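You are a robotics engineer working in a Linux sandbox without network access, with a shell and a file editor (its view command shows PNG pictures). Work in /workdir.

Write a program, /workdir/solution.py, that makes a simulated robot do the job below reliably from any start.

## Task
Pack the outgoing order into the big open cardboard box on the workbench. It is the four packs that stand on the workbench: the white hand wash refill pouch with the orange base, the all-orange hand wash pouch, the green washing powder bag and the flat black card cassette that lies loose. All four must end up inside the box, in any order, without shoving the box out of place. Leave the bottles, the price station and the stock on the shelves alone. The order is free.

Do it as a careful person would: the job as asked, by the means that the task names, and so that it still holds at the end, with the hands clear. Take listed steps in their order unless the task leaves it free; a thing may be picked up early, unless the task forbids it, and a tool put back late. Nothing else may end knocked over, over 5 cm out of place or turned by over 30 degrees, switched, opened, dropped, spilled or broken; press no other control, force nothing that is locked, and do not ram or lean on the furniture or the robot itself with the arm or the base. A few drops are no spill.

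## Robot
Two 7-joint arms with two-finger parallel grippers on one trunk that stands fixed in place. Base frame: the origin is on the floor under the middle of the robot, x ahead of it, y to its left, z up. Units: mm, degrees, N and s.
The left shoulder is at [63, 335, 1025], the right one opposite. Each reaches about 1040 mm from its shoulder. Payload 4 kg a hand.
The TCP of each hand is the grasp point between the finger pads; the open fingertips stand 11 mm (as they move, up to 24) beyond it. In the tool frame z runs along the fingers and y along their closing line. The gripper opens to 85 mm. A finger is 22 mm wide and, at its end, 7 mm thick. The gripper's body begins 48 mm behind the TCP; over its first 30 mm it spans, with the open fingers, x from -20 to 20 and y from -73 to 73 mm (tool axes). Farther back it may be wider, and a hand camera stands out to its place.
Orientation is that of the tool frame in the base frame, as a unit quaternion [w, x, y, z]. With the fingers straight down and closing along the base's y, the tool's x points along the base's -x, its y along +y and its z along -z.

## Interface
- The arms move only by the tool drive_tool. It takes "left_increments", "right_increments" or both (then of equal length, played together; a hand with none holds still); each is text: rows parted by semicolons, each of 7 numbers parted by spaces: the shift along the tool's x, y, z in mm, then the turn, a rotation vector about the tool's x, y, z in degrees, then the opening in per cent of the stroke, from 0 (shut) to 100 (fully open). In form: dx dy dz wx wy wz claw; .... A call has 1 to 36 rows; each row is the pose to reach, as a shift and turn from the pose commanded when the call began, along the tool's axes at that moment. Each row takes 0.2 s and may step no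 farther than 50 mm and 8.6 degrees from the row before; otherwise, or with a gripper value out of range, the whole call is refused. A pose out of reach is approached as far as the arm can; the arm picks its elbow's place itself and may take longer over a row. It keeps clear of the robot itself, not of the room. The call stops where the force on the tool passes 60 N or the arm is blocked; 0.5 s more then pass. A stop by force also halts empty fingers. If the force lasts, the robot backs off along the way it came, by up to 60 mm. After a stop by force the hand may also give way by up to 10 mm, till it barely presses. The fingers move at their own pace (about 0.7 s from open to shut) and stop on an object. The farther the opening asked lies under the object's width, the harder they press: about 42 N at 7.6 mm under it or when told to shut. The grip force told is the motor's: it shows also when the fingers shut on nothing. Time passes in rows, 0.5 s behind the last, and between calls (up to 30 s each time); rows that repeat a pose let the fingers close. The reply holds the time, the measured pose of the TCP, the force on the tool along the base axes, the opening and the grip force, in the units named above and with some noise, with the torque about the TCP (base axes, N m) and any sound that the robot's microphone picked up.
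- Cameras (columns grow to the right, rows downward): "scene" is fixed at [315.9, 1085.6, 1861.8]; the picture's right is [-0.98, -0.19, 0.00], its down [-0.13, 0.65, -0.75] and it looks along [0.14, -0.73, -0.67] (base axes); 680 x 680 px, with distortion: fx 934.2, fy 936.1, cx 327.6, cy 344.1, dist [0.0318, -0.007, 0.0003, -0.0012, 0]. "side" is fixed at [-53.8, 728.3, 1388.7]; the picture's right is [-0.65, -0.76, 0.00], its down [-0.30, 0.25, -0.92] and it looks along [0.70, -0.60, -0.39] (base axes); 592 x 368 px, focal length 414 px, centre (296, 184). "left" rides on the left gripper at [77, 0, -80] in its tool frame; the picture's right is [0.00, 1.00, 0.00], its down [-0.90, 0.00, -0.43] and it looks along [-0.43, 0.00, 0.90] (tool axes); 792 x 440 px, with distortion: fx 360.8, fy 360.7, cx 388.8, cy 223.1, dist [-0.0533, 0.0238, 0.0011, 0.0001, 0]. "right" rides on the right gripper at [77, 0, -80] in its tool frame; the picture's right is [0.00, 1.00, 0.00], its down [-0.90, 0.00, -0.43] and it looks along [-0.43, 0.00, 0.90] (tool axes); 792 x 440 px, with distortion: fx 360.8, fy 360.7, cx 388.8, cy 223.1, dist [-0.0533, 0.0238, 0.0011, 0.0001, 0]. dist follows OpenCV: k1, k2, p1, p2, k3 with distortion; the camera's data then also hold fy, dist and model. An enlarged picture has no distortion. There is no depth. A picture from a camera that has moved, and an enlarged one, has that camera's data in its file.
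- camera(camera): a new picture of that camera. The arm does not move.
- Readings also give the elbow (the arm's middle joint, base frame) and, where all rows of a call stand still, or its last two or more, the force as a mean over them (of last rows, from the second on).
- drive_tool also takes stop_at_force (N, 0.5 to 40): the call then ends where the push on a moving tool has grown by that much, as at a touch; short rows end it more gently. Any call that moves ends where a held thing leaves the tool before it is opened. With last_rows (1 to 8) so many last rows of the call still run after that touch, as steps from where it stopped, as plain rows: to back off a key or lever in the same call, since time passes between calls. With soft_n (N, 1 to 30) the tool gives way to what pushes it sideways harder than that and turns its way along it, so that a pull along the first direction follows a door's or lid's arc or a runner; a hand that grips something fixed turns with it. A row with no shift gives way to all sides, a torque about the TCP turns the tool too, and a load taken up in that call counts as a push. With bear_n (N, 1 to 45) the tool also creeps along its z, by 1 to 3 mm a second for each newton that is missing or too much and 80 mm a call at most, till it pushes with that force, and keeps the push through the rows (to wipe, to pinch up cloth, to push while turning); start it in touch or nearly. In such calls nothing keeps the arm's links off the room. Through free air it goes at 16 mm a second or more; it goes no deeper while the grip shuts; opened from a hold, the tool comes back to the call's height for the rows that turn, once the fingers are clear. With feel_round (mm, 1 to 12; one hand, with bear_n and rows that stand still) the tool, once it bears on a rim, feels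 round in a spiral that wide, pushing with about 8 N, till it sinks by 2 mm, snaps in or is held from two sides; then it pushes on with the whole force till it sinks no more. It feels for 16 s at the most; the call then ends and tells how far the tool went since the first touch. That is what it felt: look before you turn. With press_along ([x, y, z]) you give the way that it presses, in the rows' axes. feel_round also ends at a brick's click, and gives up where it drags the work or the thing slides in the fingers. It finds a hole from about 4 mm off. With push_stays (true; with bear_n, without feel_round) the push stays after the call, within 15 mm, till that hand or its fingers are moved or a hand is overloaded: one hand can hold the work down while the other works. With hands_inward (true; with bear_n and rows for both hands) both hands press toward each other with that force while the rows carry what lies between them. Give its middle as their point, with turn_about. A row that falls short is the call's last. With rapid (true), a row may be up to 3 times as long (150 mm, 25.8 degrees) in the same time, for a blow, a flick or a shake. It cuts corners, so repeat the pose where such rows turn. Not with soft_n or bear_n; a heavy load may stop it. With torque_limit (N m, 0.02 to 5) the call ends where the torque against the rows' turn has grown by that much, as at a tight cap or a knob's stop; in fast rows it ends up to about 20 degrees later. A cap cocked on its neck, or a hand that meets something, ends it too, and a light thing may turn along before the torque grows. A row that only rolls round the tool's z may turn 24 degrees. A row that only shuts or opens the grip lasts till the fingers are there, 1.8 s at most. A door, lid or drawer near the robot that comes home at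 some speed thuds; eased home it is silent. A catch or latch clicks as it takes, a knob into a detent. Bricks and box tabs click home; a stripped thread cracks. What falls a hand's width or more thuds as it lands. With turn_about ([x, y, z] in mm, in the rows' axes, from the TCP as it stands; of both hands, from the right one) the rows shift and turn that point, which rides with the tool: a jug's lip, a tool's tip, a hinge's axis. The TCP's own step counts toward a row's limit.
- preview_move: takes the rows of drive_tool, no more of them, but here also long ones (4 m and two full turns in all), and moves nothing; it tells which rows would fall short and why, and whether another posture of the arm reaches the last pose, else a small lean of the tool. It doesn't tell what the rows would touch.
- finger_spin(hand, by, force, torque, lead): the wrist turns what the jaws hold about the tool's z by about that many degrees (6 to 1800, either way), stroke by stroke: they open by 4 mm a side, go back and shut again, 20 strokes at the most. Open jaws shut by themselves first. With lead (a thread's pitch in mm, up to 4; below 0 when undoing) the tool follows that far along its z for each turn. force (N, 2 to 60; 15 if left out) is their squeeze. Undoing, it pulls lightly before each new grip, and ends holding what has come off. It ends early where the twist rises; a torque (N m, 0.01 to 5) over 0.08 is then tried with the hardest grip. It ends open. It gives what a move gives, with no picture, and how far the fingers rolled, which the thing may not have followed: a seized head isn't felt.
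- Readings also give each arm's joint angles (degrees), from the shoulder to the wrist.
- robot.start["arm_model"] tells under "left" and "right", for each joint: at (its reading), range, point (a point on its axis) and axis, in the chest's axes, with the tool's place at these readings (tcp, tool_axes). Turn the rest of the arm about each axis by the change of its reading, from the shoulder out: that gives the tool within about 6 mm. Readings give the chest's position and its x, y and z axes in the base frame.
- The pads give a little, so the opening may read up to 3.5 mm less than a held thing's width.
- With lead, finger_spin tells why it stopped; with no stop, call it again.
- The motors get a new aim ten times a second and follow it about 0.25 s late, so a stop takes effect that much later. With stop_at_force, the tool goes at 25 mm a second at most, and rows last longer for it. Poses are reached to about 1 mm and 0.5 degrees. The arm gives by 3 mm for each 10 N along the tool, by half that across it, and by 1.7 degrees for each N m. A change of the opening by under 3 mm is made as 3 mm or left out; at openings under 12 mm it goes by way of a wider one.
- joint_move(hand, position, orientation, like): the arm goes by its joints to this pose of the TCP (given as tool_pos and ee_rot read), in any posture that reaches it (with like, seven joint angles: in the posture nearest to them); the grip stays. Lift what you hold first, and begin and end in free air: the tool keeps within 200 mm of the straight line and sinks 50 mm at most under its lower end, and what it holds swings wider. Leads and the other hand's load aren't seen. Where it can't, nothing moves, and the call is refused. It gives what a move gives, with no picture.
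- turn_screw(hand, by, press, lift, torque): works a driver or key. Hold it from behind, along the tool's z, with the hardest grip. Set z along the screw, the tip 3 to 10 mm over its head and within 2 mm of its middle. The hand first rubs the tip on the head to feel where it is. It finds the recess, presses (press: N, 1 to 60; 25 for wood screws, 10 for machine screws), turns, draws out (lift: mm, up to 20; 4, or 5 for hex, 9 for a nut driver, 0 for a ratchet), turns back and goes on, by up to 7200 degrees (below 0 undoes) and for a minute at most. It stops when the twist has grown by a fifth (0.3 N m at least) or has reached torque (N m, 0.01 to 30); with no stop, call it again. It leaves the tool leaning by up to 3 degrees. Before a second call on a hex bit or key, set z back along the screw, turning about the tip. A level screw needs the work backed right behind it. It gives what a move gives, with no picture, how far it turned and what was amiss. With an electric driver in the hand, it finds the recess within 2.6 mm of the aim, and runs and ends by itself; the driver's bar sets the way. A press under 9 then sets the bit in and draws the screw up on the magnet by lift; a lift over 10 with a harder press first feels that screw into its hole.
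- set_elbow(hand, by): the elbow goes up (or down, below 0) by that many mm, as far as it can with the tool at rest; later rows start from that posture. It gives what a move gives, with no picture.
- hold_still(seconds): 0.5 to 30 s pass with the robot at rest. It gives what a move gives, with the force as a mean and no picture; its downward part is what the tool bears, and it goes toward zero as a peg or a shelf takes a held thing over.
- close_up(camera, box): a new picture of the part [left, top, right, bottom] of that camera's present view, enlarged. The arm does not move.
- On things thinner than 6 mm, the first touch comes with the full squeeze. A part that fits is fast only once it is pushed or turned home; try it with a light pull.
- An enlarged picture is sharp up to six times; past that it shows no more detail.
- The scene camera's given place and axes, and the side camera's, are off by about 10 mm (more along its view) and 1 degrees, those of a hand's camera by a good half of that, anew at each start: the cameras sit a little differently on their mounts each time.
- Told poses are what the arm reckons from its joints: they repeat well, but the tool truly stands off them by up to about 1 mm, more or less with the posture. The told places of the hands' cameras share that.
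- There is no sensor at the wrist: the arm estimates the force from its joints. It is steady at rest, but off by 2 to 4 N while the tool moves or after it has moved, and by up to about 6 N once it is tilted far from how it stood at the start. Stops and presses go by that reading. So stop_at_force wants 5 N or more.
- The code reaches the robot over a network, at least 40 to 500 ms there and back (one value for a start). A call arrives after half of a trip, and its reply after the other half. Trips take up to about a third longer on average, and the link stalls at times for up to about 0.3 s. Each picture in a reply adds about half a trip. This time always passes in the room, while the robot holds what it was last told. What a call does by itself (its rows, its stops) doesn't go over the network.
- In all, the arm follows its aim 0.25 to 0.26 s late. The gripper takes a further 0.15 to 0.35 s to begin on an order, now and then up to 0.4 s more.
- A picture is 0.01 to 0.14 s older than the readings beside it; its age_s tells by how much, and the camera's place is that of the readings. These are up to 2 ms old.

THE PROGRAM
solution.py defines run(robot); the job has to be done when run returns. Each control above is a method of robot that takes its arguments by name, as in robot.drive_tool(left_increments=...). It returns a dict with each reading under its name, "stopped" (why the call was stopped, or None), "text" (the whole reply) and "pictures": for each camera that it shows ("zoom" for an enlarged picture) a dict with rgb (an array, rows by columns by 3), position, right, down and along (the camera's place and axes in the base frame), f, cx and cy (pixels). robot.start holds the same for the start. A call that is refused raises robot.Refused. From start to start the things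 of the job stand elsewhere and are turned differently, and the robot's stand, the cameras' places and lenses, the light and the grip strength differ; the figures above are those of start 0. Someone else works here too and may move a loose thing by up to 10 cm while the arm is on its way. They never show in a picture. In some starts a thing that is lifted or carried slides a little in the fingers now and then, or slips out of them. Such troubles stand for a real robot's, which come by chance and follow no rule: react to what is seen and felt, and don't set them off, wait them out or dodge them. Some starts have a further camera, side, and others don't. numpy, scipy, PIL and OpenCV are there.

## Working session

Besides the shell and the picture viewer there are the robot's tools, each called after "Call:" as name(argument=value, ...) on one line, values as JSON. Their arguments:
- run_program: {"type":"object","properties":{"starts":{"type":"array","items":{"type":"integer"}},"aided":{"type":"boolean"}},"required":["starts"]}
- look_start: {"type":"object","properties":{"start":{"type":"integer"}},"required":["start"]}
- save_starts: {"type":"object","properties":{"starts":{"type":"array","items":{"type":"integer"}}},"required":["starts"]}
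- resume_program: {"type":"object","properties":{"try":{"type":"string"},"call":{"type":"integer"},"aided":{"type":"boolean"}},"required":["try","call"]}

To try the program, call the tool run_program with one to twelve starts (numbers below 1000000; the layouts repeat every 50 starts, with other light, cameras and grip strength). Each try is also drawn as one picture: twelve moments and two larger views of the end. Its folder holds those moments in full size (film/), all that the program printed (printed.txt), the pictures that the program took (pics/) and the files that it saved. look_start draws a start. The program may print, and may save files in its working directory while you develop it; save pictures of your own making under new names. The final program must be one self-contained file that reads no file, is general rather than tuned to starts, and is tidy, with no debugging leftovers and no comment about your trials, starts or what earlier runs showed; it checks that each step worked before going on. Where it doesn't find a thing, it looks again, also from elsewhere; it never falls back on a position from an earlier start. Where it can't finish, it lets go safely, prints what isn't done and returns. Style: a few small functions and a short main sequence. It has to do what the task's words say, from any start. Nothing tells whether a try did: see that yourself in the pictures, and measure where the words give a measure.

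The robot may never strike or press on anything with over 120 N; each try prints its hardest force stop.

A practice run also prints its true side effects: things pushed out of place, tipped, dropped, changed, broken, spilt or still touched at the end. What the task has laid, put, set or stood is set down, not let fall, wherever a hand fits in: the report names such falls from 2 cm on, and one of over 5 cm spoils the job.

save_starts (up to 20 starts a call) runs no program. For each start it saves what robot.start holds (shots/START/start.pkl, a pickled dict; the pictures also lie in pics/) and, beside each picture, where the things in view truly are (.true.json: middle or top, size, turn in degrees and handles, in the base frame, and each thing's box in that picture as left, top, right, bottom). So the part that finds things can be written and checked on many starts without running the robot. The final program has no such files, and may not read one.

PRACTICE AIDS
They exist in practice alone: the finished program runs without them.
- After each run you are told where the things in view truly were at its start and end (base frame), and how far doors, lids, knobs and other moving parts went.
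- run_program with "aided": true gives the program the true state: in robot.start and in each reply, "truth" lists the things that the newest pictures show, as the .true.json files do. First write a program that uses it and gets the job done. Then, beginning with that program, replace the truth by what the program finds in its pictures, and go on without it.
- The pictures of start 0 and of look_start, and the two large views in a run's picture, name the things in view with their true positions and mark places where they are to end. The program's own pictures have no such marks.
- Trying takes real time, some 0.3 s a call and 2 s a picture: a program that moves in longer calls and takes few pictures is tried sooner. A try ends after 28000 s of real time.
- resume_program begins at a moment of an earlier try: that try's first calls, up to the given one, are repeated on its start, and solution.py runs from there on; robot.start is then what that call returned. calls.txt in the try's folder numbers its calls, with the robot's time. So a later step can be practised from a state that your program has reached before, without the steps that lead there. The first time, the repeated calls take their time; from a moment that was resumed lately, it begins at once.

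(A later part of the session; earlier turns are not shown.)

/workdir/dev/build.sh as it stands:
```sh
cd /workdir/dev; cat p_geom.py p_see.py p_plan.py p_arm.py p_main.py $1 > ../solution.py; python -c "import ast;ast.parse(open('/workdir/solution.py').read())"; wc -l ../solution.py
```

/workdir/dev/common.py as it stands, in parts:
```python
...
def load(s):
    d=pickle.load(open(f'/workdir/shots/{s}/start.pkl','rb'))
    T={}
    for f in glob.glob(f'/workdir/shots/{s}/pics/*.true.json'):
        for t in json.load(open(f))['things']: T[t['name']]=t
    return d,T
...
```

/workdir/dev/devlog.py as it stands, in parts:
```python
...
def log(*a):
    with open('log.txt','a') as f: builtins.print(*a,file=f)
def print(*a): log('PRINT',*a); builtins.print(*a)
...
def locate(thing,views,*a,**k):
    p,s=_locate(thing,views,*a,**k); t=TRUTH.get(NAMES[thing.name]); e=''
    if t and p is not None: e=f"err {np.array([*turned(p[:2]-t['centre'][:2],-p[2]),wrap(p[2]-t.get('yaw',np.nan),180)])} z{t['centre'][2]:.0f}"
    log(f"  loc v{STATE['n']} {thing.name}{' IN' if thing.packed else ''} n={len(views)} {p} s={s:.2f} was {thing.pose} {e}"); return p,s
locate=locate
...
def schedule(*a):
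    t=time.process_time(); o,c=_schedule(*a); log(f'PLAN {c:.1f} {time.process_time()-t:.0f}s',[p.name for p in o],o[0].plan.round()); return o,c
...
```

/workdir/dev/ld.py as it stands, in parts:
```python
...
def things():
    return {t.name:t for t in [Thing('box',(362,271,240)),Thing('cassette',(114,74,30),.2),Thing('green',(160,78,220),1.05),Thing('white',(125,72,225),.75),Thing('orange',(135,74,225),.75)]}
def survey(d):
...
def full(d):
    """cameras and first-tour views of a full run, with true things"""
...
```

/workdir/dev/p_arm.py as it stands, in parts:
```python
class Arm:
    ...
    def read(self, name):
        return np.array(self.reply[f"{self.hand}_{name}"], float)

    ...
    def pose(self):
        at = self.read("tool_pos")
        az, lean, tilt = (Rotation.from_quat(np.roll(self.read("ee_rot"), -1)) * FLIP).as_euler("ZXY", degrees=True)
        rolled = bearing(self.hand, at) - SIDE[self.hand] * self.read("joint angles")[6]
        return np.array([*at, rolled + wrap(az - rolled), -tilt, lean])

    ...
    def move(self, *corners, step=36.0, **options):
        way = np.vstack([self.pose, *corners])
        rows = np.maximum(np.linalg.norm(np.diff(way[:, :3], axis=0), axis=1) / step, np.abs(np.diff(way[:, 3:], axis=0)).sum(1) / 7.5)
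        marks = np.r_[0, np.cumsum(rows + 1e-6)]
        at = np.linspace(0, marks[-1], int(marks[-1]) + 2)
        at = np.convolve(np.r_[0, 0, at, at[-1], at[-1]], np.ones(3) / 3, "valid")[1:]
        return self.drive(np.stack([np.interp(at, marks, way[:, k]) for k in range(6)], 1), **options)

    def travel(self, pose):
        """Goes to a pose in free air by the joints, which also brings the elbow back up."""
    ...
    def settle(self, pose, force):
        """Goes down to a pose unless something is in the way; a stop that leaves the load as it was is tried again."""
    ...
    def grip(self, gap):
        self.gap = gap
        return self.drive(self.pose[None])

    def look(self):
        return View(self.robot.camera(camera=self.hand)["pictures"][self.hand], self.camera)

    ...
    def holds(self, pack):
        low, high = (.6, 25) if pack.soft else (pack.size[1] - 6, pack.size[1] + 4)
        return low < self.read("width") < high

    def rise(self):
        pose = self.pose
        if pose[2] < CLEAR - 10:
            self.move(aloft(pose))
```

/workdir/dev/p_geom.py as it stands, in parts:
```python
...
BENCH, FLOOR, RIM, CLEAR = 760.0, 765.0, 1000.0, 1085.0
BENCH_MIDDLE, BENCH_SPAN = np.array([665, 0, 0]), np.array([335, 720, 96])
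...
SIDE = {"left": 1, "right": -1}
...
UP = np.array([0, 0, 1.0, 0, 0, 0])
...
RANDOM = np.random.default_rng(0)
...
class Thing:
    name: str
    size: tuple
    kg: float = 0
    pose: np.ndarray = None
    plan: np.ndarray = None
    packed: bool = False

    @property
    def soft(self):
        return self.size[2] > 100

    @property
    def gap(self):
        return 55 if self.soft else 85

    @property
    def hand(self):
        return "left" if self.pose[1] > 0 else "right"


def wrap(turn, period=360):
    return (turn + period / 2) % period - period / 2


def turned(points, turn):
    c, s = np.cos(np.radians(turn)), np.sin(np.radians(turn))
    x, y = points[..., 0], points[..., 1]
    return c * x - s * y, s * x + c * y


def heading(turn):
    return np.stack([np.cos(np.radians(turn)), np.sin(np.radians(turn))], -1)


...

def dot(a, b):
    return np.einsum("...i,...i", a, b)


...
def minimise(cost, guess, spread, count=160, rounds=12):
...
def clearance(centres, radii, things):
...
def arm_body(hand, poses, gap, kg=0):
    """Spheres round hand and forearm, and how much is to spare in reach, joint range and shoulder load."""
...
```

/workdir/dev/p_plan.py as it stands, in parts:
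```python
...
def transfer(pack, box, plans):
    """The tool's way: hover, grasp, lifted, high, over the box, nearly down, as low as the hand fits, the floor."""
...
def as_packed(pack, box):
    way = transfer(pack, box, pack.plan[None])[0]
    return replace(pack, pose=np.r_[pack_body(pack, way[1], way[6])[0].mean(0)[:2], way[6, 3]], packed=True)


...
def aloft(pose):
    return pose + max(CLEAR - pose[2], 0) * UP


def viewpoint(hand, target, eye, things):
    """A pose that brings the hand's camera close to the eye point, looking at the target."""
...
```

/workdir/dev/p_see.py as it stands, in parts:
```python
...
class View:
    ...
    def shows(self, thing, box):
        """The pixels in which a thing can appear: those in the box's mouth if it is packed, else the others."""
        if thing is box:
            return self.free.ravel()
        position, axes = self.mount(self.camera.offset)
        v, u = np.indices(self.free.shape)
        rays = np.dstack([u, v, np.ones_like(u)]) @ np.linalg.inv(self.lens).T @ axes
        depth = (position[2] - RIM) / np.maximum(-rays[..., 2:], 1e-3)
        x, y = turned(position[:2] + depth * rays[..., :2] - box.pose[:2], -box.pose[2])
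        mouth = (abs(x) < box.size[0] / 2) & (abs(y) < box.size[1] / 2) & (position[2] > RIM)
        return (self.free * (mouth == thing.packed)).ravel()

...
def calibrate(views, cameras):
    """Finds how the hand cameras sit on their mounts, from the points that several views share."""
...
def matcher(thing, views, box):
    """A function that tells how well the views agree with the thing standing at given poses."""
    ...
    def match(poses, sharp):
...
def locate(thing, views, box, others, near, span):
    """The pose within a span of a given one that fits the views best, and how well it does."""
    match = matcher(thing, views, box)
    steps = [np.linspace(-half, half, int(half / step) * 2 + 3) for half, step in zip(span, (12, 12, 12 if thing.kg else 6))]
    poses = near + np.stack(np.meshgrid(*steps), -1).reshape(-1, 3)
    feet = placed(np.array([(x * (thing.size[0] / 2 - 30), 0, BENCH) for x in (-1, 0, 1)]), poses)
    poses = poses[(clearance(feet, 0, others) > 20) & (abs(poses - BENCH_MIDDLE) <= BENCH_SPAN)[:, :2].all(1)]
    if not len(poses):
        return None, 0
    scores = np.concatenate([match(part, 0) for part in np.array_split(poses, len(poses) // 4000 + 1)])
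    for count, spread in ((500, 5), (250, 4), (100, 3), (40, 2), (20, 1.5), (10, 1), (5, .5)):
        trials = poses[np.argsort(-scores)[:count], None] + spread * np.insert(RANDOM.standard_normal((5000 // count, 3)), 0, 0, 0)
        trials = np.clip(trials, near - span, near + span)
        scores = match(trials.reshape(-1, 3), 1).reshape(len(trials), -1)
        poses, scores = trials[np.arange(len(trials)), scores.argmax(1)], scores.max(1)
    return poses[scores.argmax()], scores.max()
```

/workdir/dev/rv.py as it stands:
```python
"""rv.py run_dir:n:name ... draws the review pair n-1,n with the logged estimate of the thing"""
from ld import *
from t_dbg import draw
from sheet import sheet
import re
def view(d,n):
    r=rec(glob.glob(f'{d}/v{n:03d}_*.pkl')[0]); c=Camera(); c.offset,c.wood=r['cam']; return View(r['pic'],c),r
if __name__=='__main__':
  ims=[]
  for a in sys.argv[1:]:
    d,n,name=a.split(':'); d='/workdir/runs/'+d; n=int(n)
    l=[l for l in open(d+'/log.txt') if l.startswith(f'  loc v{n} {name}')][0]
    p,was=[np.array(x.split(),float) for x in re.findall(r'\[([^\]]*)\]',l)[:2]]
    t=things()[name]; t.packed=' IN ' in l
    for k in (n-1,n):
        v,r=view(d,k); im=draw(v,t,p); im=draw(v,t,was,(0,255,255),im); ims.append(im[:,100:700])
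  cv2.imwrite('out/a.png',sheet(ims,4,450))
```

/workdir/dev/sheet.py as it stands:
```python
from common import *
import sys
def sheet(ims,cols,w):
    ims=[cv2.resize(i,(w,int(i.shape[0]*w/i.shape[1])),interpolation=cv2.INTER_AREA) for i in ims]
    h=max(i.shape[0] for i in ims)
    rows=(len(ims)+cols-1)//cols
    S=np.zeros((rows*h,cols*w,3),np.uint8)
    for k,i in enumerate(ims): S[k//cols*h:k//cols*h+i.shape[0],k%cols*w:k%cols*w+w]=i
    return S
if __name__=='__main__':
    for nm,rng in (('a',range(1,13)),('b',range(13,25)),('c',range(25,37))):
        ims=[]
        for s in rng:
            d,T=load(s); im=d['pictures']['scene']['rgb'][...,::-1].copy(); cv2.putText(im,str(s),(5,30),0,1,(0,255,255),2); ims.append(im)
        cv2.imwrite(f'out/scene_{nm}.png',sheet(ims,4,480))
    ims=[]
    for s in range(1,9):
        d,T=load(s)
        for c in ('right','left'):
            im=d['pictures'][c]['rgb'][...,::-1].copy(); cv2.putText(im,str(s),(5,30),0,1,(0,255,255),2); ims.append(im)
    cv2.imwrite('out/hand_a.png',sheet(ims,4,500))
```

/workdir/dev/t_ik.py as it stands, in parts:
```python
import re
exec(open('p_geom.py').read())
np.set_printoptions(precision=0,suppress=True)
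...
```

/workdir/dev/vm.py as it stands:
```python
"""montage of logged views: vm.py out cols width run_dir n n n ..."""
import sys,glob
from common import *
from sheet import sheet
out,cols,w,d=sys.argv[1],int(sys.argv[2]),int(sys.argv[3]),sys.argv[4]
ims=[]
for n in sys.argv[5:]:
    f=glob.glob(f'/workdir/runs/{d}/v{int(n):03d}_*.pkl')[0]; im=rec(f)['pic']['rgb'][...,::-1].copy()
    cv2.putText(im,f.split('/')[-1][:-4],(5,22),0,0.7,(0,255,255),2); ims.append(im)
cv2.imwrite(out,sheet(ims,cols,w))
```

```bash
cd /workdir/dev && python - <<'E'
s=open('p_geom.py').read()
s=s.replace('''def dot(a, b):''','''def inside(points, box, margin=0):
    u, v = turned(points[..., :2] - box.pose[:2], -box.pose[2])
    return (abs(u) < box.size[0] / 2 + margin) & (abs(v) < box.size[1] / 2 + margin)


def dot(a, b):''')
s=s.replace('''    kg: float = 0
''','''    kg: float
    sure: float
''')
open('p_geom.py','w').write(s)
s=open('p_see.py').read()
s=s.replace('''        x, y = turned(position[:2] + depth * rays[..., :2] - box.pose[:2], -box.pose[2])
        mouth = (abs(x) < box.size[0] / 2) & (abs(y) < box.size[1] / 2) & (position[2] > RIM)
''','''        mouth = inside(position + depth * rays, box) & (position[2] > RIM)
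''')
s=s.replace('''    poses = poses[(clearance(feet, 0, others) > 20) & (abs(poses - BENCH_MIDDLE) <= BENCH_SPAN)[:, :2].all(1)]
''','''    free = (clearance(feet, 0, others) > 20) & (abs(poses - BENCH_MIDDLE) <= BENCH_SPAN)[:, :2].all(1)
    poses = poses[free if thing is box else free & (inside(poses, box) == thing.packed)]
''')
open('p_see.py','w').write(s)
s=open('ld.py').read()
s=s.replace("Thing('box',(362,271,240)),Thing('cassette',(114,74,30),.2),Thing('green',(160,78,220),1.05),Thing('white',(125,72,225),.75),Thing('orange',(135,74,225),.75)","Thing('box',(362,271,240),0,.75),Thing('cassette',(114,74,30),.2,1.5),Thing('green',(160,78,220),1.05,1.1),Thing('white',(125,72,225),.75,.8),Thing('orange',(135,74,225),.75,1.1)")
open('ld.py','w').write(s)
E
cat > t_hov.py <<'E'
from rv import *
rng=np.random.default_rng(1); R={}
for d in sorted(g for r in sys.argv[1:] for g in glob.glob(f'/workdir/runs/{r}*')):
    for l in open(d+'/log.txt'):
        m=re.match(r'  loc v(\d+) (green|white|orange) n=1 ',l)
        if not m: continue
        v,r=view(d,int(m[1])); T=things()
        for name,p,pk in r['things']: T[name].pose,T[name].packed=p,pk
        t=T[m[2]]; mt=matcher(t,[v],T['box'])
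        def local(p): return -minimise(lambda x:-mt(np.clip(x,p-[7,7,6],p+[7,7,6]),1),p,[5,5,4],60,4)[1]
        s=local(t.pose); F=[]
        for k in range(12):
            a=rng.uniform(0,360); dd=rng.uniform(40,100); p=t.pose+np.r_[dd*heading(a+t.pose[2]),rng.uniform(-20,20)]
            if abs(dd*np.sin(np.radians(a)))>18: F.append(local(p))
        R.setdefault(m[2],[]).append((s,F))
for n,x in R.items():
    F=np.concatenate([f for _,f in x]); print(n,'true',np.sort([s for s,_ in x]).round(2).tolist(),'\n   false pct 50,75,90,97',np.percentile(F,[50,75,90,97]).round(2).tolist())
E
export OMP_NUM_THREADS=1; time python t_hov.py 051 052 053
```

```text
green true [0.95, 1.02, 1.26, 1.56, 1.58, 1.62, 1.62, 1.62, 1.65, 1.74, 1.81, 1.94, 1.96, 1.99, 2.23, 2.35, 2.46, 2.61, 2.65] 
   false pct 50,75,90,97 [0.16, 0.32, 0.43, 0.55]
white true [0.54, 0.55, 0.56, 0.58, 0.58, 0.66, 0.7, 0.72, 0.77, 0.77, 0.78, 0.78, 0.9, 0.97, 1.03, 1.14, 1.34, 1.39, 1.4] 
   false pct 50,75,90,97 [0.1, 0.16, 0.21, 0.28]
orange true [0.63, 0.68, 0.7, 0.72, 0.76, 0.77, 0.78, 0.8, 0.81, 0.86, 0.88, 0.89, 0.99, 1.02, 1.08, 1.08, 1.23, 1.3, 1.68] 
   false pct 50,75,90,97 [0.16, 0.24, 0.36, 0.51]
real	0m11.310s
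user	0m10.052s
sys	0m0.708s
```

```bash
cd /workdir/dev && cat > p_main.py <<'E'


SURVEY = np.array([(500, 300, 1270, -80, 20, 28), (560, 170, 1340, -20, 45, 0), (690, 360, 1270, 0, 38, 0), (500, 450, 1320, 10, 38, 0)])
SEEN, SEEN_INSIDE = .38, .55


class Job:
    def __init__(self, robot):
        self.arms = {hand: Arm(robot, hand) for hand in SIDE}
        self.box = Thing("box", (362, 271, 240), 0, .75)
        self.packs = [Thing("cassette", (114, 74, 30), .2, 1.5), Thing("green", (160, 78, 220), 1.05, 1.1),
                      Thing("orange", (135, 74, 225), .75, 1.1), Thing("white", (125, 72, 225), .75, .8)]
        self.busy, self.blocked, self.doubted, self.unseen = None, [], set(), set()

    def known(self, but=None):
        return [thing for thing in (self.box, *self.packs) if thing.pose is not None and thing is not but]

    def use(self, hand):
        """Sends the other arm home, so that only one is over the bench."""
        if self.busy and self.busy.hand != hand:
            self.busy.travel(SURVEY[-1] * self.busy.mirror)
        self.busy = self.arms.get(hand)
        return self.busy

    def tour(self, jitter):
        views = []
        for hand in sorted(SIDE, key=lambda hand: self.arms[hand] is not self.busy):
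            arm = self.use(hand)
            for pose in SURVEY:
                arm.travel(pose * arm.mirror + jitter * RANDOM.uniform(-1, 1, 6) * [40, 50, 20, 20, 6, 12])
                views.append(arm.look())
        return views

    def find(self, views):
        """Places the box and the packs that are not in it; the surest match claims its spot first."""
        pose, score = locate(self.box, views, self.box, [], BENCH_MIDDLE, BENCH_SPAN * [1, .5, 1])
        self.box.pose = pose if score > self.box.sure else self.box.pose
        missing = [pack for pack in self.packs if not pack.packed]
        for pack in missing:
            pack.pose = None
        fits = {}
        while missing and self.box.pose is not None:
            for pack in missing:
                if pack not in fits or any(np.linalg.norm(fits[pack][0][:2] - p.pose[:2]) < 110 for p in self.known() if p.kg):
                    fits[pack] = locate(pack, views, self.box, self.known(), BENCH_MIDDLE, BENCH_SPAN)
            pack = max(missing, key=lambda pack: fits[pack][1])
            pack.pose = fits[pack][0] if fits[pack][1] > SEEN else None
            missing.remove(pack)

    def survey(self, start):
        views = [View(start["pictures"][hand], arm.camera) for hand, arm in self.arms.items()] + self.tour(0)
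        calibrate(views, [arm.camera for arm in self.arms.values()])
        self.find(views)

    def spot(self, thing, views):
        """Finds a thing near where it was thought to be; tells how far off that was."""
        others = self.known(thing) if thing.kg else []
        pose, score = locate(thing, views, self.box, others, thing.pose, np.array([120, 120, 96]))
        if score < thing.sure:
            return np.inf
        shift = np.linalg.norm([*pose[:2] - thing.pose[:2], 2 * wrap(pose[2] - thing.pose[2], 180)])
        thing.pose = pose - [0, 0, 180 * round((pose[2] - thing.pose[2]) / 180)]
        return shift

    def look_round(self, arm, target, aside, above):
        """Two views of a point, from above and from either side."""
        views = []
        for side in (1, -1):
            arm.travel(viewpoint(arm.hand, target, target + np.r_[side * aside, above], self.known()))
            views.append(arm.look())
        return views

    def inspect(self, arm, pack):
        top = np.r_[pack.pose[:2], BENCH + pack.size[2] - 30]
        for aside, above in ((110, 240), (170, 360)) if pack.soft else ((50, 450), (120, 450)):
            shift = self.spot(pack, self.look_round(arm, top, aside * heading(pack.pose[2] + 90), above))
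            if shift < np.inf:
                return shift
        pack.pose = None
        return shift

    def still_there(self, arm, pack):
        """A last look between the fingers. It steers them onto the cassette; a pouch seen edge-on is doubted only once."""
        if pack.soft:
            _, score = locate(pack, [arm.look()], self.box, [], pack.pose, np.full(3, 7))
            if score > .45 * pack.sure or pack.name in self.doubted:
                return True
            self.doubted.add(pack.name)
            return False
        for height in (85, 26):
            arm.move(self.way(pack)[1] + height * UP, step=12, stop_at_force=10)
            if self.spot(pack, [arm.look()]) > 12:
                return False
        return arm.move(self.way(pack)[1] + 24 * UP)

    def take(self, arm, pack):
        if self.inspect(arm, pack) > 20:
            return False
        hover, _, _, high = self.way(pack)[:4]
        arm.travel(aloft(high))
        arm.gap = pack.gap
        if not (arm.move(high, hover, step=6, stop_at_force=12) and self.still_there(arm, pack)):
            return False
        grasp = self.way(pack)[1]
        arm.move(grasp, step=6, stop_at_force=9)
        if arm.pose[2] > grasp[2] + 4:
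            return False
        arm.grip(0)
        return arm.holds(pack)

    def way(self, pack):
        return transfer(pack, self.box, pack.plan[None])[0]

    def lower(self, arm, near, floor, brisk):
        """Goes down until something bears the pack; tells the load that the hand felt while it hung."""
        hanging = arm.load()
        if arm.move(near, step=20) if brisk else arm.settle(near, 9):
            hanging = (hanging + arm.load()) / 2
            arm.settle(floor - 8 * UP, 6)
        return hanging

    def let_go(self, arm, pack, hanging):
        """Opens and draws the fingers off. Film may cling to a pad: rocking, pushing past it and pinching anew strip it off."""
        here = arm.pose
        arm.grip(pack.gap)
        for attempt in range(20):
            if not pack.soft or all(arm.move(here + rise * UP, step=8) and arm.load(.6) < hanging - 3 for rise in range(15, 90, 15)):
                return
            rocks = arm.pose + RANDOM.uniform(-1, 1, (30, 6)) * [0, 0, 0, 10, 15, 0]
            centres, radii, spare = arm_body(arm.hand, rocks, pack.gap)
            arm.move(*rocks[(spare > 0) & (clearance(centres, radii, self.known(pack)) > 5)][:attempt % 4], here, step=8, stop_at_force=20)
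            arm.move(here - 16 * UP, step=6, stop_at_force=15)
            arm.move(here, step=6)
            arm.grip(0 if attempt % 2 else 75)
            arm.grip(pack.gap)
        raise Stuck(f"the {pack.name} pack clings to a finger")

    def carry(self, arm, pack):
        """Sets the pack down in the box, or back on the bench if the way is blocked. A pouch creeps in the fingers, so it goes briskly."""
        _, grasp, lifted, high, over, near, down, floor = self.way(pack)
        risen = arm.move(lifted, high, step=28)
        if risen and arm.holds(pack) and arm.move(over, step=28) and arm.holds(pack):
            hanging = self.lower(arm, near, floor, pack.soft and not self.unseen)
            if arm.pose[2] < down[2] + (45 if pack.soft else 25):
                self.let_go(arm, pack, hanging)
                arm.move(*[pose for pose in (near, over) if pose[2] > arm.pose[2]])
                pack.pose, pack.packed = as_packed(pack, self.box).pose, True
                return
            if arm.holds(pack):
                self.blocked.append(replace(as_packed(pack, self.box), size=(70, 60, 200)))
                arm.move(over, step=28)
        if arm.holds(pack) and (not risen or arm.move(high, step=28)):
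            self.let_go(arm, pack, self.lower(arm, lifted, grasp, False))
        else:
            pack.pose = None

    def review(self, arm, last):
        """Looks into the box from two sides, to learn where it stands now and where the packs stand in it."""
        views = self.look_round(arm, np.r_[self.box.pose[:2], RIM - 60], np.array([0, 70 * SIDE[arm.hand]]), 420)
        self.spot(self.box, views)
        self.unseen = set()
        for pack in self.packs:
            if pack.packed or pack is last:
                others = [thing for thing in self.known(pack) if thing.packed or thing is self.box]
                pose, score = locate(replace(pack, packed=True), views, self.box, others, self.box.pose, np.array([200, 200, 96]))
                if score > SEEN_INSIDE:
                    pack.pose, pack.packed = pose, True
                elif pack.packed:
                    self.unseen.add(pack.name)

    def work(self):
        searches = 0
        for _ in range(24):
            if len(self.known()) < 5 and searches < 4:
                searches += 1
                self.find(self.tour(1))
            packed = [pack for pack in self.packs if pack.packed]
            todo = [pack for pack in self.known() if pack.kg and not pack.packed]
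            if not todo:
                if len(packed) == 4 or searches == 4:
                    return
                continue
            order, _ = schedule(todo, packed + self.blocked, self.box)
            self.packs = order + [pack for pack in self.packs if pack not in todo]
            pack = order[0]
            arm = self.use(pack.hand)
            taken = self.take(arm, pack)
            if taken:
                searches = 0
                self.carry(arm, pack)
            arm.grip(pack.gap)
            arm.rise()
            arm.grip(85)
            if pack.packed or taken and pack.pose is None and inside(arm.pose, self.box, 100):
                self.review(arm, pack)


class Stuck(Exception):
    pass


def run(robot):
    job = Job(robot)
    try:
        job.survey(robot.start)
        job.work()
        job.use(None)
    except (Stuck, robot.Refused) as reason:
        print("Stopped:", reason)
    for pack in job.packs:
        if not pack.packed:
            print(f"Not done: the {pack.name} pack is not in the box.")
E
sed -i '/^from itertools import takewhile/d' p_geom.py; sh build.sh devlog.py; cat t_plan3.py
```

```text
878 ../solution.py
import sys,time
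from ld import *
N="shallow spare spare2 hand taking putting outside lean swing fall lean2 tilt reg".split()
S=open("p_plan.py").read(); exec(S[S.index("def trouble"):S.index("SPREAD =")].replace("def trouble","def TR").replace("sum(terms)","terms"))
def one(st):
    T=things_true(st)
    box=T[0]; t=time.process_time(); o,c=schedule(T[1:],[],box)
    txt=f'{st:2d} box {box.pose.round()} cost {c:.1f} {time.process_time()-t:.0f}s\n'
    spots=[as_packed(p,box) for p in o]
    for k,p in enumerate(o):
        w=transfer(p,box,p.plan[None])[0]
        tr=TR(p,box,spots[:k]+o[k+1:],spots[k+1:],p.plan[None])
        txt+=f'    {p.name[0]} d{BENCH+p.size[2]-w[1,2]:.0f} t{w[[1,3,4,6],4].round()} l{w[[1,3,4,6],5].round()} uv{p.plan[6:8].round()} drop{max(p.plan[11],0):.0f} '+' '.join(f'{n}={x[0]:.1f}' for n,x in zip(N,tr) if x[0]>.5)+'\n'
    return txt[:-1].replace('.]',']').replace('. ',' ')
if __name__=='__main__':
    from multiprocessing import Pool
    L=list(map(int,sys.argv[1:])) or range(40)
    with Pool(2) as P:
        for r in P.imap(one,L): print(r,flush=True)
```

Call:
run_program(starts=[25,31,32,33,34,27], aided=true)

```text
start 25: the program ran to its end; ended at 329 s after 141 calls; force stops 0; side effects: none; picture: runs/054_start25/film.png
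truly, at the start (base frame, mm): card cassette middle [482.0, 478.0, 775.0], turned -88.0 degrees; open cardboard box middle [497.0, 115.0, 880.0], turned -92.0 degrees; sandal hand wash pouch middle [427.0, -517.0, 872.0], turned 2.0 degrees; washing powder bag middle [643.0, 473.0, 870.0], turned -17.0 degrees; hand wash refill pouch middle [571.0, -322.0, 872.0], turned -148.0 degrees
truly, at the end (base frame, mm): card cassette middle [540.0, 210.0, 781.0], turned -157.0 degrees; open cardboard box middle [497.0, 115.0, 880.0], turned -92.0 degrees; sandal hand wash pouch middle [422.0, 19.0, 878.0]; washing powder bag middle [455.0, 126.0, 875.0]; hand wash refill pouch middle [549.0, 32.0, 877.0]
truly, parts that move: price station power key slides from 0 (shut) to 2 (open) mm: -0 at the start, -0 to -0 on the way, -0 at the end; price station lid turns from 0 (shut) to 92 (open) degrees: -0 at the start, -0 to -0 on the way, -0 at the end; price station print key slides from 0 (shut) to 2 (open) mm: -0 at the start, -0 to -0 on the way, -0 at the end

start 31: the program ran to its end; ended at 415 s after 142 calls; force stops 0; side effects: none; picture: runs/054_start31/film.png
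truly, at the start (base frame, mm): card cassette middle [488.0, 156.0, 775.0], turned 89.0 degrees; open cardboard box middle [829.0, -27.0, 880.0], turned 79.0 degrees; sandal hand wash pouch middle [435.0, -627.0, 872.0], turned -96.0 degrees; washing powder bag middle [544.0, 418.0, 870.0], turned 108.0 degrees; hand wash refill pouch middle [642.0, -458.0, 872.0], turned -121.0 degrees
truly, at the end (base frame, mm): card cassette middle [829.0, -34.0, 781.0], turned 130.0 degrees; open cardboard box middle [829.0, -27.0, 880.0], turned 79.0 degrees; sandal hand wash pouch middle [825.0, -29.0, 907.0]; washing powder bag middle [811.0, 94.0, 875.0]; hand wash refill pouch middle [802.0, -124.0, 877.0]
truly, parts that move: left workbench drawer slides from 0 (shut) to 475 (open) mm: 0 at the start, 0 to 0 on the way, 0 at the end; middle workbench drawer slides from 0 (shut) to 475 (open) mm: 0 at the start, 0 to 0 on the way, 0 at the end; price station power key slides from 0 (shut) to 2 (open) mm: -0 at the start, -0 to -0 on the way, -0 at the end; price station lid turns from 0 (shut) to 92 (open) degrees: -0 at the start, -0 to -0 on the way, -0 at the end; price station print key slides from 0 (shut) to 2 (open) mm: -0 at the start, -0 to -0 on the way, -0 at the end; right workbench drawer slides from 0 (shut) to 475 (open) mm: 0 at the start, 0 to 0 on the way, 0 at the end

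start 32: the program ran to its end; ended at 534 s after 214 calls; force stops 0; side effects: stock pouch was dropped, not set down; hand wash refill pouch was let fall 6 cm into its place; picture: runs/054_start32/film.png
truly, at the start (base frame, mm): card cassette middle [571.0, 438.0, 775.0], turned 13.0 degrees; open cardboard box middle [650.0, 45.0, 880.0], turned -58.0 degrees; sandal hand wash pouch middle [513.0, -552.0, 872.0], turned 77.0 degrees; washing powder bag middle [778.0, 392.0, 870.0], turned -160.0 degrees; hand wash refill pouch middle [733.0, -318.0, 872.0], turned -37.0 degrees
truly, at the end (base frame, mm): card cassette middle [644.0, 140.0, 781.0], turned -15.0 degrees; open cardboard box middle [650.0, 45.0, 880.0], turned -58.0 degrees; sandal hand wash pouch middle [639.0, -72.0, 877.0]; washing powder bag middle [585.0, 66.0, 875.0]; hand wash refill pouch middle [643.0, -2.0, 813.0]
truly, parts that move: price station power key slides from 0 (shut) to 2 (open) mm: -0 at the start, -0 to -0 on the way, -0 at the end; price station lid turns from 0 (shut) to 92 (open) degrees: -0 at the start, -0 to -0 on the way, -0 at the end; price station print key slides from 0 (shut) to 2 (open) mm: -0 at the start, -0 to -0 on the way, -0 at the end

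start 33: the program ran to its end; ended at 369 s after 142 calls; force stops 0; side effects: none; picture: runs/054_start33/film.png
truly, at the start (base frame, mm): card cassette middle [501.0, 505.0, 775.0], turned -17.0 degrees; open cardboard box middle [834.0, 76.0, 880.0], turned -89.0 degrees; sandal hand wash pouch middle [491.0, -271.0, 872.0], turned 107.0 degrees; washing powder bag middle [698.0, 381.0, 870.0], turned -133.0 degrees; hand wash refill pouch middle [698.0, -339.0, 872.0], turned 100.0 degrees
truly, at the end (base frame, mm): card cassette middle [896.0, 36.0, 781.0], turned -38.0 degrees; open cardboard box middle [834.0, 76.0, 880.0], turned -89.0 degrees; sandal hand wash pouch middle [811.0, -18.0, 878.0]; washing powder bag middle [854.0, 167.0, 875.0]; hand wash refill pouch middle [788.0, 58.0, 877.0]
truly, parts that move: price station power key slides from 0 (shut) to 2 (open) mm: -0 at the start, -0 to -0 on the way, -0 at the end; price station lid turns from 0 (shut) to 92 (open) degrees: -0 at the start, -0 to -0 on the way, -0 at the end; price station print key slides from 0 (shut) to 2 (open) mm: -0 at the start, -0 to -0 on the way, -0 at the end

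start 34: the program ran to its end; ended at 365 s after 152 calls; force stops 0; side effects: none; picture: runs/054_start34/film.png
truly, at the start (base frame, mm): card cassette middle [603.0, 467.0, 775.0], turned -51.0 degrees; open cardboard box middle [765.0, -18.0, 880.0], turned -23.0 degrees; sandal hand wash pouch middle [513.0, -486.0, 872.0], turned 34.0 degrees; washing powder bag middle [881.0, 380.0, 870.0], turned 61.0 degrees; hand wash refill pouch middle [840.0, -381.0, 872.0], turned -115.0 degrees
truly, at the end (base frame, mm): card cassette middle [877.0, -22.0, 781.0], turned -31.0 degrees; open cardboard box middle [765.0, -18.0, 880.0], turned -23.0 degrees; sandal hand wash pouch middle [642.0, -29.0, 878.0]; washing powder bag middle [737.0, 55.0, 875.0]; hand wash refill pouch middle [771.0, -55.0, 877.0]
truly, parts that move: price station power key slides from 0 (shut) to 2 (open) mm: -0 at the start, -0 to -0 on the way, -0 at the end; price station lid turns from 0 (shut) to 92 (open) degrees: -0 at the start, -0 to -0 on the way, -0 at the end; price station print key slides from 0 (shut) to 2 (open) mm: -0 at the start, -0 to -0 on the way, -0 at the end

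start 27: the program ran to its end; ended at 377 s after 149 calls; force stops 0; side effects: none; picture: runs/054_start27/film.png
truly, at the start (base frame, mm): card cassette middle [492.0, 262.0, 775.0], turned 141.0 degrees; open cardboard box middle [578.0, -22.0, 880.0], turned 165.0 degrees; sandal hand wash pouch middle [528.0, -563.0, 872.0], turned 164.0 degrees; washing powder bag middle [773.0, 486.0, 870.0], turned 145.0 degrees; hand wash refill pouch middle [777.0, -367.0, 872.0], turned -4.0 degrees
truly, at the end (base frame, mm): card cassette middle [669.0, -16.0, 781.0], turned 128.0 degrees; open cardboard box middle [578.0, -22.0, 880.0], turned 165.0 degrees; sandal hand wash pouch middle [454.0, -52.0, 878.0]; washing powder bag middle [483.0, 59.0, 875.0]; hand wash refill pouch middle [586.0, -97.0, 877.0]
truly, parts that move: price station power key slides from 0 (shut) to 2 (open) mm: -0 at the start, -0 to -0 on the way, -0 at the end; price station lid turns from 0 (shut) to 92 (open) degrees: -0 at the start, -0 to -0 on the way, -0 at the end; price station print key slides from 0 (shut) to 2 (open) mm: -0 at the start, -0 to -0 on the way, -0 at the end
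```

```bash
cd /workdir/dev; python sm.py 054; grep -n 'TAKE white' -A75 ../runs/054_start32/log.txt | sed -E 's/j=\[[^]]*\] //; s/err=\[[^]]*\] //; s/ +/ /g; s/box=.*0\]\S* //' | cut -c1-150
```

```text
054_start25 T S:orange0.59[0.0, -0.0, -2.0] C3.3 c3.4 c2.5 ✓ G2.2 g1.5 ✓ box1.4[-0.0, -8.0, -0.0] W1.3 w1.0 ✓ O2.1 o1.0!v27[-4.0, 7.0, -3.0] ✓ sw13 c:2.7/1,2.5/2,2.9/1,2.8/2 g:1.0/4,1.0/1,1.1/5 w:1.6/5,1.6/5 o:0.9/4
054_start27 T C4.0 c3.5 c2.9 ✓ G3.0 g2.8 SNAG12 ✓ W1.0 w0.9!v22[7.0, -0.0, -1.0] ✓ O2.5 o1.2 ✓ sw8 c:3.7/3,3.6/2,3.3/2,3.3/3 g:1.1/1,1.0/3,1.0/2 w:0.9/5,1.1/5 o:1.1/7
054_start31 T S:orange0.59[1.0, 5.0, -4.0] P5.9/25s C3.7 c3.9 c3.0 ✓ P6.1/17s G2.7 g1.7 ✓ P4.9/7s W1.5 w1.0!v22[-7.0, 6.0, -2.0] ✓ P4.8/3s O2.1 o1.1 short@carryt=373[-0.0, 2.0, 8.0] ✓ sw27 c:3.1/2,3.1/2,3.1/2,0.2/117 g:2.1/4,2.6/1,2.5/1 w:1.1/4,1.4/5 o:0.4/80
054_start32 T C3.5 c3.4 c2.1 STOP@carryt=87(slip) CARRY cassette✗ T C3.5 c3.5 c2.5 STOP@carryt=186(slip) CARRY cassette✗ T C3.6 c3.2 c2.6 ✓ G2.5 g1.4 ✓ W1.4 w0.9 ✓ O2.1 o1.2 ✓ sw20 c:3.0/1,2.7/0,3.2/2,3.1/3 g:1.3/1,1.2/4,1.3/3 w:0.5/40,0.5/22 o:1.2/3
054_start33 T P4.8/19s C3.3 c3.4 c2.6 ✓ box1.2[-1.0, 8.0, -1.0] P4.9/11s G2.4 g1.8!v17[6.0, 1.0, -1.0] ✓ box1.3[-1.0, 9.0, -1.0] P4.8/7s W1.6 w0.9!v22[1.0, 7.0, -7.0] ✓ O1.8 o1.6 ✓ sw32 c:2.9/4,2.9/4,3.0/1,2.5/1 g:2.2/9,2.6/2,2.4/4 w:0.7/4,0.6/3 o:1.2/4
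054_start34 T C3.8 c4.1 c2.9 ✓ G1.7 g2.4 ✓ W1.2 w0.8 SNAG13 ✓ O2.4 o1.3 ✓ sw20 c:3.4/2,3.4/2,3.6/1,3.7/1 g:1.2/2,1.6/8,1.7/4 w:0.5/3,0.6/3 o:0.9/8
165:TAKE white -> True
166- carry t=412 r [ 724.5 -324.7 1214. -38.9 23.2 8.4] F=[-1.4 0.3 -8.2] w=6.0 sw=-1 uvz=[ 16 7 -70] 
167- carry t=415 r [ 644.4 -41.9 1207.9 7.9 21.6 0.6] F=[-0.5 -0.5 -9.9] w=15.3 sw=-6 uvz=[ 5 -5 -74] 
168- lower t=418 r [732.2 7.1 989. 8.8 19.7 1. ] F=[-1.3 0.9 -6.5] w=4.3 sw=-8 uvz=[ 7 -8 -82] 
169- lower t=421 r [733.3 5.5 964.1 8.7 19.9 0.6] F=[-0.7 0.9 -5.7] w=5.2 sw=-8 uvz=[ 6 -3 -82] STOP row 6 (right hand): the force on the tool changed
170- lower t=422 r [732.3 5.5 960.2 8.7 19.9 0.6] F=[-0.7 -0.5 -3.4] w=4.8 sw=-7 uvz=[ 6 -4 -81] STOP row 4 (right hand): the force on the tool change
171- let_go t=424 r [732.2 5.7 960.6 8.7 20.1 0.4] F=[0.5 0.4 0.7] w=54.7 sw=-7 uvz=[ -89 6 -148] 
172- let_go t=426 r [733.6 5.2 973.9 8.6 19.7 0.7] F=[-0.1 0.8 -1.9] w=54.7 sw=-8 uvz=[ -91 6 -161] 
173- let_go t=429 r [732.8 5.7 991. 8.7 19.5 0.4] F=[-0.1 1.7 1. ] w=54.7 sw=-7 uvz=[ -90 6 -178] 
174- let_go t=431 r [ 732. 5.7 1005.1 8.6 19.8 0.7] F=[-0.8 0.7 -0.5] w=54.7 sw=-8 uvz=[ -89 6 -192] 
175- let_go t=434 r [ 732.4 6. 1019.1 8.7 20.2 0.4] F=[-1. 2.6 -0.1] w=54.7 sw=-8 uvz=[ -90 6 -206] 
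176- let_go t=437 r [ 732.4 5.1 1035. 8.6 19.9 0.8] F=[-0.1 0.8 -0.9] w=54.7 sw=-9 uvz=[ -89 6 -222] 
177-LET_GO white -> None
178- carry t=440 r [ 644.8 -41.2 1210.7 8.8 21.9 0.9] F=[ 0.3 1. -1. ] w=54.7 sw=-7 uvz=[ 4 39 -398] 
179-CARRY white -> True
180- work t=441 r [ 644.7 -41.1 1212.1 8.8 22.2 1. ] F=[-1.1 0.6 -1. ] w=54.7 sw=-7 
181- work t=442 r [ 644.7 -41.1 1212.1 8.8 22.2 1. ] F=[-1.1 0.7 -1. ] w=84.8 sw=-7 
182- travel t=444 r [ 608.8 -28.9 1254.9 30.8 24.9 6.9] sw=-2 
183- travel t=446 r [ 591.6 53.9 1231.3 34.6 25.4 -6.9] sw=-1 
184- loc v48 box n=2 [650.1 49.8 -58.3] s=1.49 was [649.4 46.5 -58.2] err [-4. 2.6 -0.3] z880
185- loc v48 white IN n=2 [607.6 15.5 -33.8] s=0.45 was [733.3 3.8 8.6] err [-39.2 -5.2 nan] z813
186- loc v48 green IN n=2 [588.2 68. -22.7] s=1.25 was [585.4 66.6 -23.1] err [2.2 3.1 nan] z875
187- loc v48 cassette IN n=2 [644.7 141.9 -15.6] s=3.21 was [643.6 140. -14.9] err [ 0.2 2. -0.6] z781
188-PLAN 0.8 0s ['orange'] [-12. 16. 1. 1. 3. 6. 114. -59. -29. -5. -0. -3. 1. 11.]
189- travel t=454 r [ 418.7 -551.8 1085. 8.7 41.8 -0. ] sw=-1 
190- travel t=460 r [ 542.7 -546.7 1120.5 -21.4 -4.2 -2.3] sw=-2 
191- loc v50 orange n=2 [ 514.4 -550.7 75. ] s=2.06 was [ 515.6 -545. 75.5] err [ 1.6 -1. -2. ] z872
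192- travel t=466 r [ 507.5 -548.1 1210.7 -104.9 17.5 7.3] sw=-1 
193- take t=474 r [ 513.3 -550.8 1026. -105.1 16. 1.4] F=[-0.6 -0.4 0.9] w=54.7 sw=-1 
194- loc v51 orange n=1 [ 514.8 -546.3 75. ] s=1.24 was [ 514.4 -550.7 75. ] err [ 5.9 -0.3 -2. ] z872
195- take t=480 r [ 514.2 -549.9 940.7 -105.2 16.2 1.1] F=[-0.3 0.7 0.9] w=54.7 sw=-0 
196- take t=482 r [ 513.5 -550.3 939.9 -105.1 16.2 1.1] F=[-0.3 0.1 -0.6] w=4.1 sw=-0 
197-WAY [ 514 -551 941 -105 16 1] [ 658 -81 1211 -6 21 5] [660 -78 946 -6 12 0] [660 -78 946 -6 12 0] gf 18.0
198-TAKE orange -> True
199- carry t=486 r [ 509.7 -547.6 1211.7 -105.1 17.4 6.8] F=[-0.6 -1.2 -7.8] w=4.3 sw=-0 uvz=[ 4 3 -70] 
200- carry t=491 r [ 658.3 -80.6 1207.7 -6.4 21.4 5.3] F=[-0.8 -0.2 -7.3] w=4.1 sw=-20 uvz=[ 4 4 -74] 
201- lower t=500 r [659.1 -78.6 985.6 -5.9 11.4 -0.2] F=[ 0. 1.4 -8.6] w=4.3 sw=-19 uvz=[ -6 2 -75] 
202- lower t=503 r [659.1 -78.2 955.9 -5.9 11.4 -0.2] F=[-0.9 0.5 -4.4] w=4.1 sw=-18 uvz=[ -6 2 -74] STOP row 6 (right hand): the force on the tool ch
203- let_go t=504 r [659.4 -78. 955.4 -5.9 11.5 -0.1] F=[-0.3 2. 1. ] w=54.7 sw=-18 uvz=[-21 4 -78] 
204- let_go t=506 r [658.8 -78.2 970.5 -5.8 11.5 -0.1] F=[-0.2 1.2 -2.8] w=54.7 sw=-18 uvz=[-20 4 -94] 
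205- let_go t=509 r [658.8 -78.4 985.9 -5.9 11.5 -0.1] F=[-1.5 2.3 -2.2] w=54.7 sw=-18 uvz=[ -20 4 -109] 
206- let_go t=511 r [ 659.7 -78.3 1001.2 -5.9 11.3 -0.6] F=[ 0.3 -0.7 -1.1] w=54.7 sw=-18 uvz=[ -21 4 -124] 
207- let_go t=514 r [ 659. -78.4 1016.2 -5.9 11.6 -0.1] F=[ 0.5 0. -3.5] w=54.7 sw=-18 uvz=[ -21 4 -139] 
208- let_go t=517 r [ 658.4 -78.1 1030.8 -5.9 11.5 -0.1] F=[ 1.1 -0.1 -1.9] w=54.7 sw=-18 uvz=[ -20 4 -154] 
209-LET_GO orange -> None
210- carry t=520 r [ 659.7 -80.7 1210.7 -5.7 20.8 5.1] F=[-1. 2. 0.1] w=54.7 sw=-19 uvz=[ -21 7 -334] 
211-CARRY orange -> True
212- work t=521 r [ 659.7 -80.7 1210.5 -5.8 20.8 5.2] F=[-1.2 2. 0.1] w=54.7 sw=-19 
213- work t=522 r [ 659.7 -80.7 1210.5 -5.8 20.8 5.2] F=[-1.2 2. 0.2] w=84.8 sw=-19 
214- travel t=525 r [ 609.1 -25.1 1255.4 30.6 25.2 7. ] sw=-3 
215- travel t=527 r [ 592.6 56.7 1231. 34.3 25.6 -6.3] sw=-1 
216- loc v53 box n=2 [649.9 49.8 -58.2] s=1.46 was [650.1 49.8 -58.3] err [-4.2 2.5 -0.2] z880
217- loc v53 orange IN n=2 [636.4 -72.1 -2.9] s=1.19 was [659.5 -77.8 -6. ] err [-2.6 -0.2 nan] z877
218- loc v53 white IN n=2 [621.3 1.2 -28.4] s=0.47 was [733.3 3.8 8.6] err [-20.6 -7.6 nan] z813
219- loc v53 green IN n=2 [587.8 67.5 -22.7] s=1.27 was [588.2 68. -22.7] err [2. 2.4 nan] z875
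220- loc v53 cassette IN n=2 [645. 142.3 -15.1] s=3.14 was [644.7 141.9 -15.6] err [ 0.4 2.5 -0.1] z781
221- travel t=534 r [ 499.6 -450.4 1319.9 -10. 38.1 -0.1] sw=-0 
222-END [('box', array([649.9, 49.8, -58.2])), ('orange', array([636.4, -72.1, -2.9])), ('white', array([733.3, 3.8, 8.6])), ('green', array([587.8, 6
```

```bash
cd /workdir/dev && grep -n 'TAKE white' -B9 ../runs/054_start32/log.txt | sed -E 's/j=\[[^]]*\] //; s/err=\[[^]]*\] //; s/ +/ /g' | cut -c1-170; ls ../runs/054_start32/film; grep -n ' 41[0-9]\.\| 42[0-5]\.' ../runs/054_start32/calls.txt; python vm.py out/a.png 2 700 054_start32 44 45 46 48
```

```text
156- travel t=384 r [ 716.1 -278.5 1103.1 9.1 9.4 -13.1] sw=0 
157- travel t=388 r [ 642.2 -366.8 1090.2 6.3 37.3 13.2] sw=-1 
158- loc v45 white n=2 [ 735.5 -322.6 -39.7] s=1.38 was [ 730. -318. -40.2] err [ 4.9 -2. -2.7] z872
159- travel t=393 r [ 723. -326. 1211.4 -39.7 22. 8.3] sw=-1 
160- take t=402 r [ 734.4 -325.6 1026.5 -39.8 17.6 3.8] F=[-0.1 1.2 1.5] w=55.2 sw=-1 
161- loc v46 white n=1 [ 728.8 -318.8 -39.5] s=0.86 was [ 735.5 -322.6 -39.7] err [-2.7 -3.3 -2.5] z872
162- take t=407 r [ 733.8 -324.9 941.2 -39.8 17.1 3.8] F=[0.3 1.3 2.1] w=55.2 sw=-0 
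163- take t=408 r [ 733.8 -324.9 940. -39.8 17. 3.7] F=[-0.6 2.1 1.3] w=3.6 sw=-0 
164-WAY [ 734 -324 941 -40 17 4] [ 644 -42 1211 9 22 1] [733 4 946 9 20 0] [733 4 946 9 20 0] gf 16.8
165:TAKE white -> True
00_0s.png
01_24s.png
02_73s.png
03_91s.png
04_107s.png
05_158s.png
06_211s.png
07_282s.png
08_335s.png
09_393s.png
10_466s.png
11_534s.png
160:160 411.6 s drive_tool
161:161 414.9 s drive_tool
162:162 418.5 s drive_tool
163:163 420.7 s drive_tool
164:164 422.2 s drive_tool
165:165 424.2 s drive_tool
166:166 425.7 s drive_tool
```

View /workdir/dev/out/a.png

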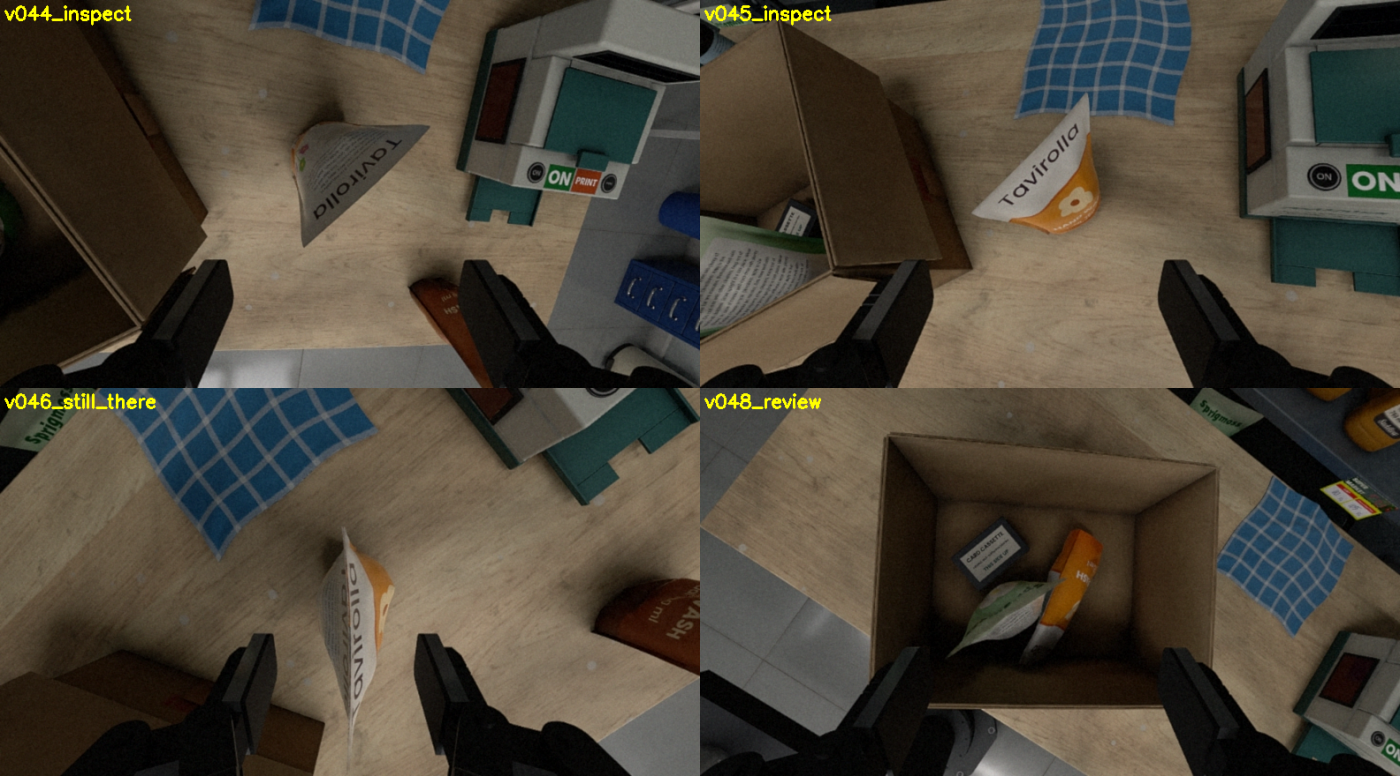

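```bash
cd /workdir/dev && cat xlib.py; cat > x7.py <<'E'

def run(robot):
    a=Arm(robot,'right'); b=Arm(robot,'left')
    def tell(tag,r):
        T={t['name']:t for t in r.get('truth') or []}
        print(tag,a.pose.round(1),a.read('width'),a.read('force'),T.get('hand wash refill pouch'))
    tell('start',robot.start)
    tgt=np.array([733,5,860.])
    for k,eye in enumerate(([700,260,1200],[560,150,1250])):
        b.travel(viewpoint('left',tgt,np.array(eye,float),[]))
        r=robot.camera(camera='left'); cv2.imwrite(f'l{k}.png',r['pictures']['left']['rgb'][...,::-1]); tell('look',r)
    r=robot.close_up(camera='scene',box=[200,150,400,350]); cv2.imwrite('z.png',r['pictures']['zoom']['rgb'][...,::-1])
    a.grip(55); r=robot.camera(camera='left'); cv2.imwrite(f'l2.png',r['pictures']['left']['rgb'][...,::-1]); tell('open',r)
E
cat p_geom.py p_see.py p_plan.py p_arm.py x7.py > ../solution.py
```

```text
import traceback, builtins
np.set_printoptions(precision=1,suppress=True,linewidth=200)
NAMES={'cassette':'card cassette','white':'hand wash refill pouch','orange':'sandal hand wash pouch','green':'washing powder bag','box':'open cardboard box'}
TRUTH={}
def log(*a):
    with open('log.txt','a') as f: builtins.print(*a,file=f)
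def see(a):
    r=a.robot.camera(camera=a.hand)
    for t in r.get('truth') or []: TRUTH[t['name']]=t
def tr(n):
    t=TRUTH[NAMES[n]]; return np.r_[t['centre'],t.get('yaw',np.nan)]
def guard(f):
    def g(robot):
        for t in robot.start.get('truth') or []: TRUTH[t['name']]=t
        try: f(robot)
        except Exception: log('CRASH',traceback.format_exc())
    return g
```

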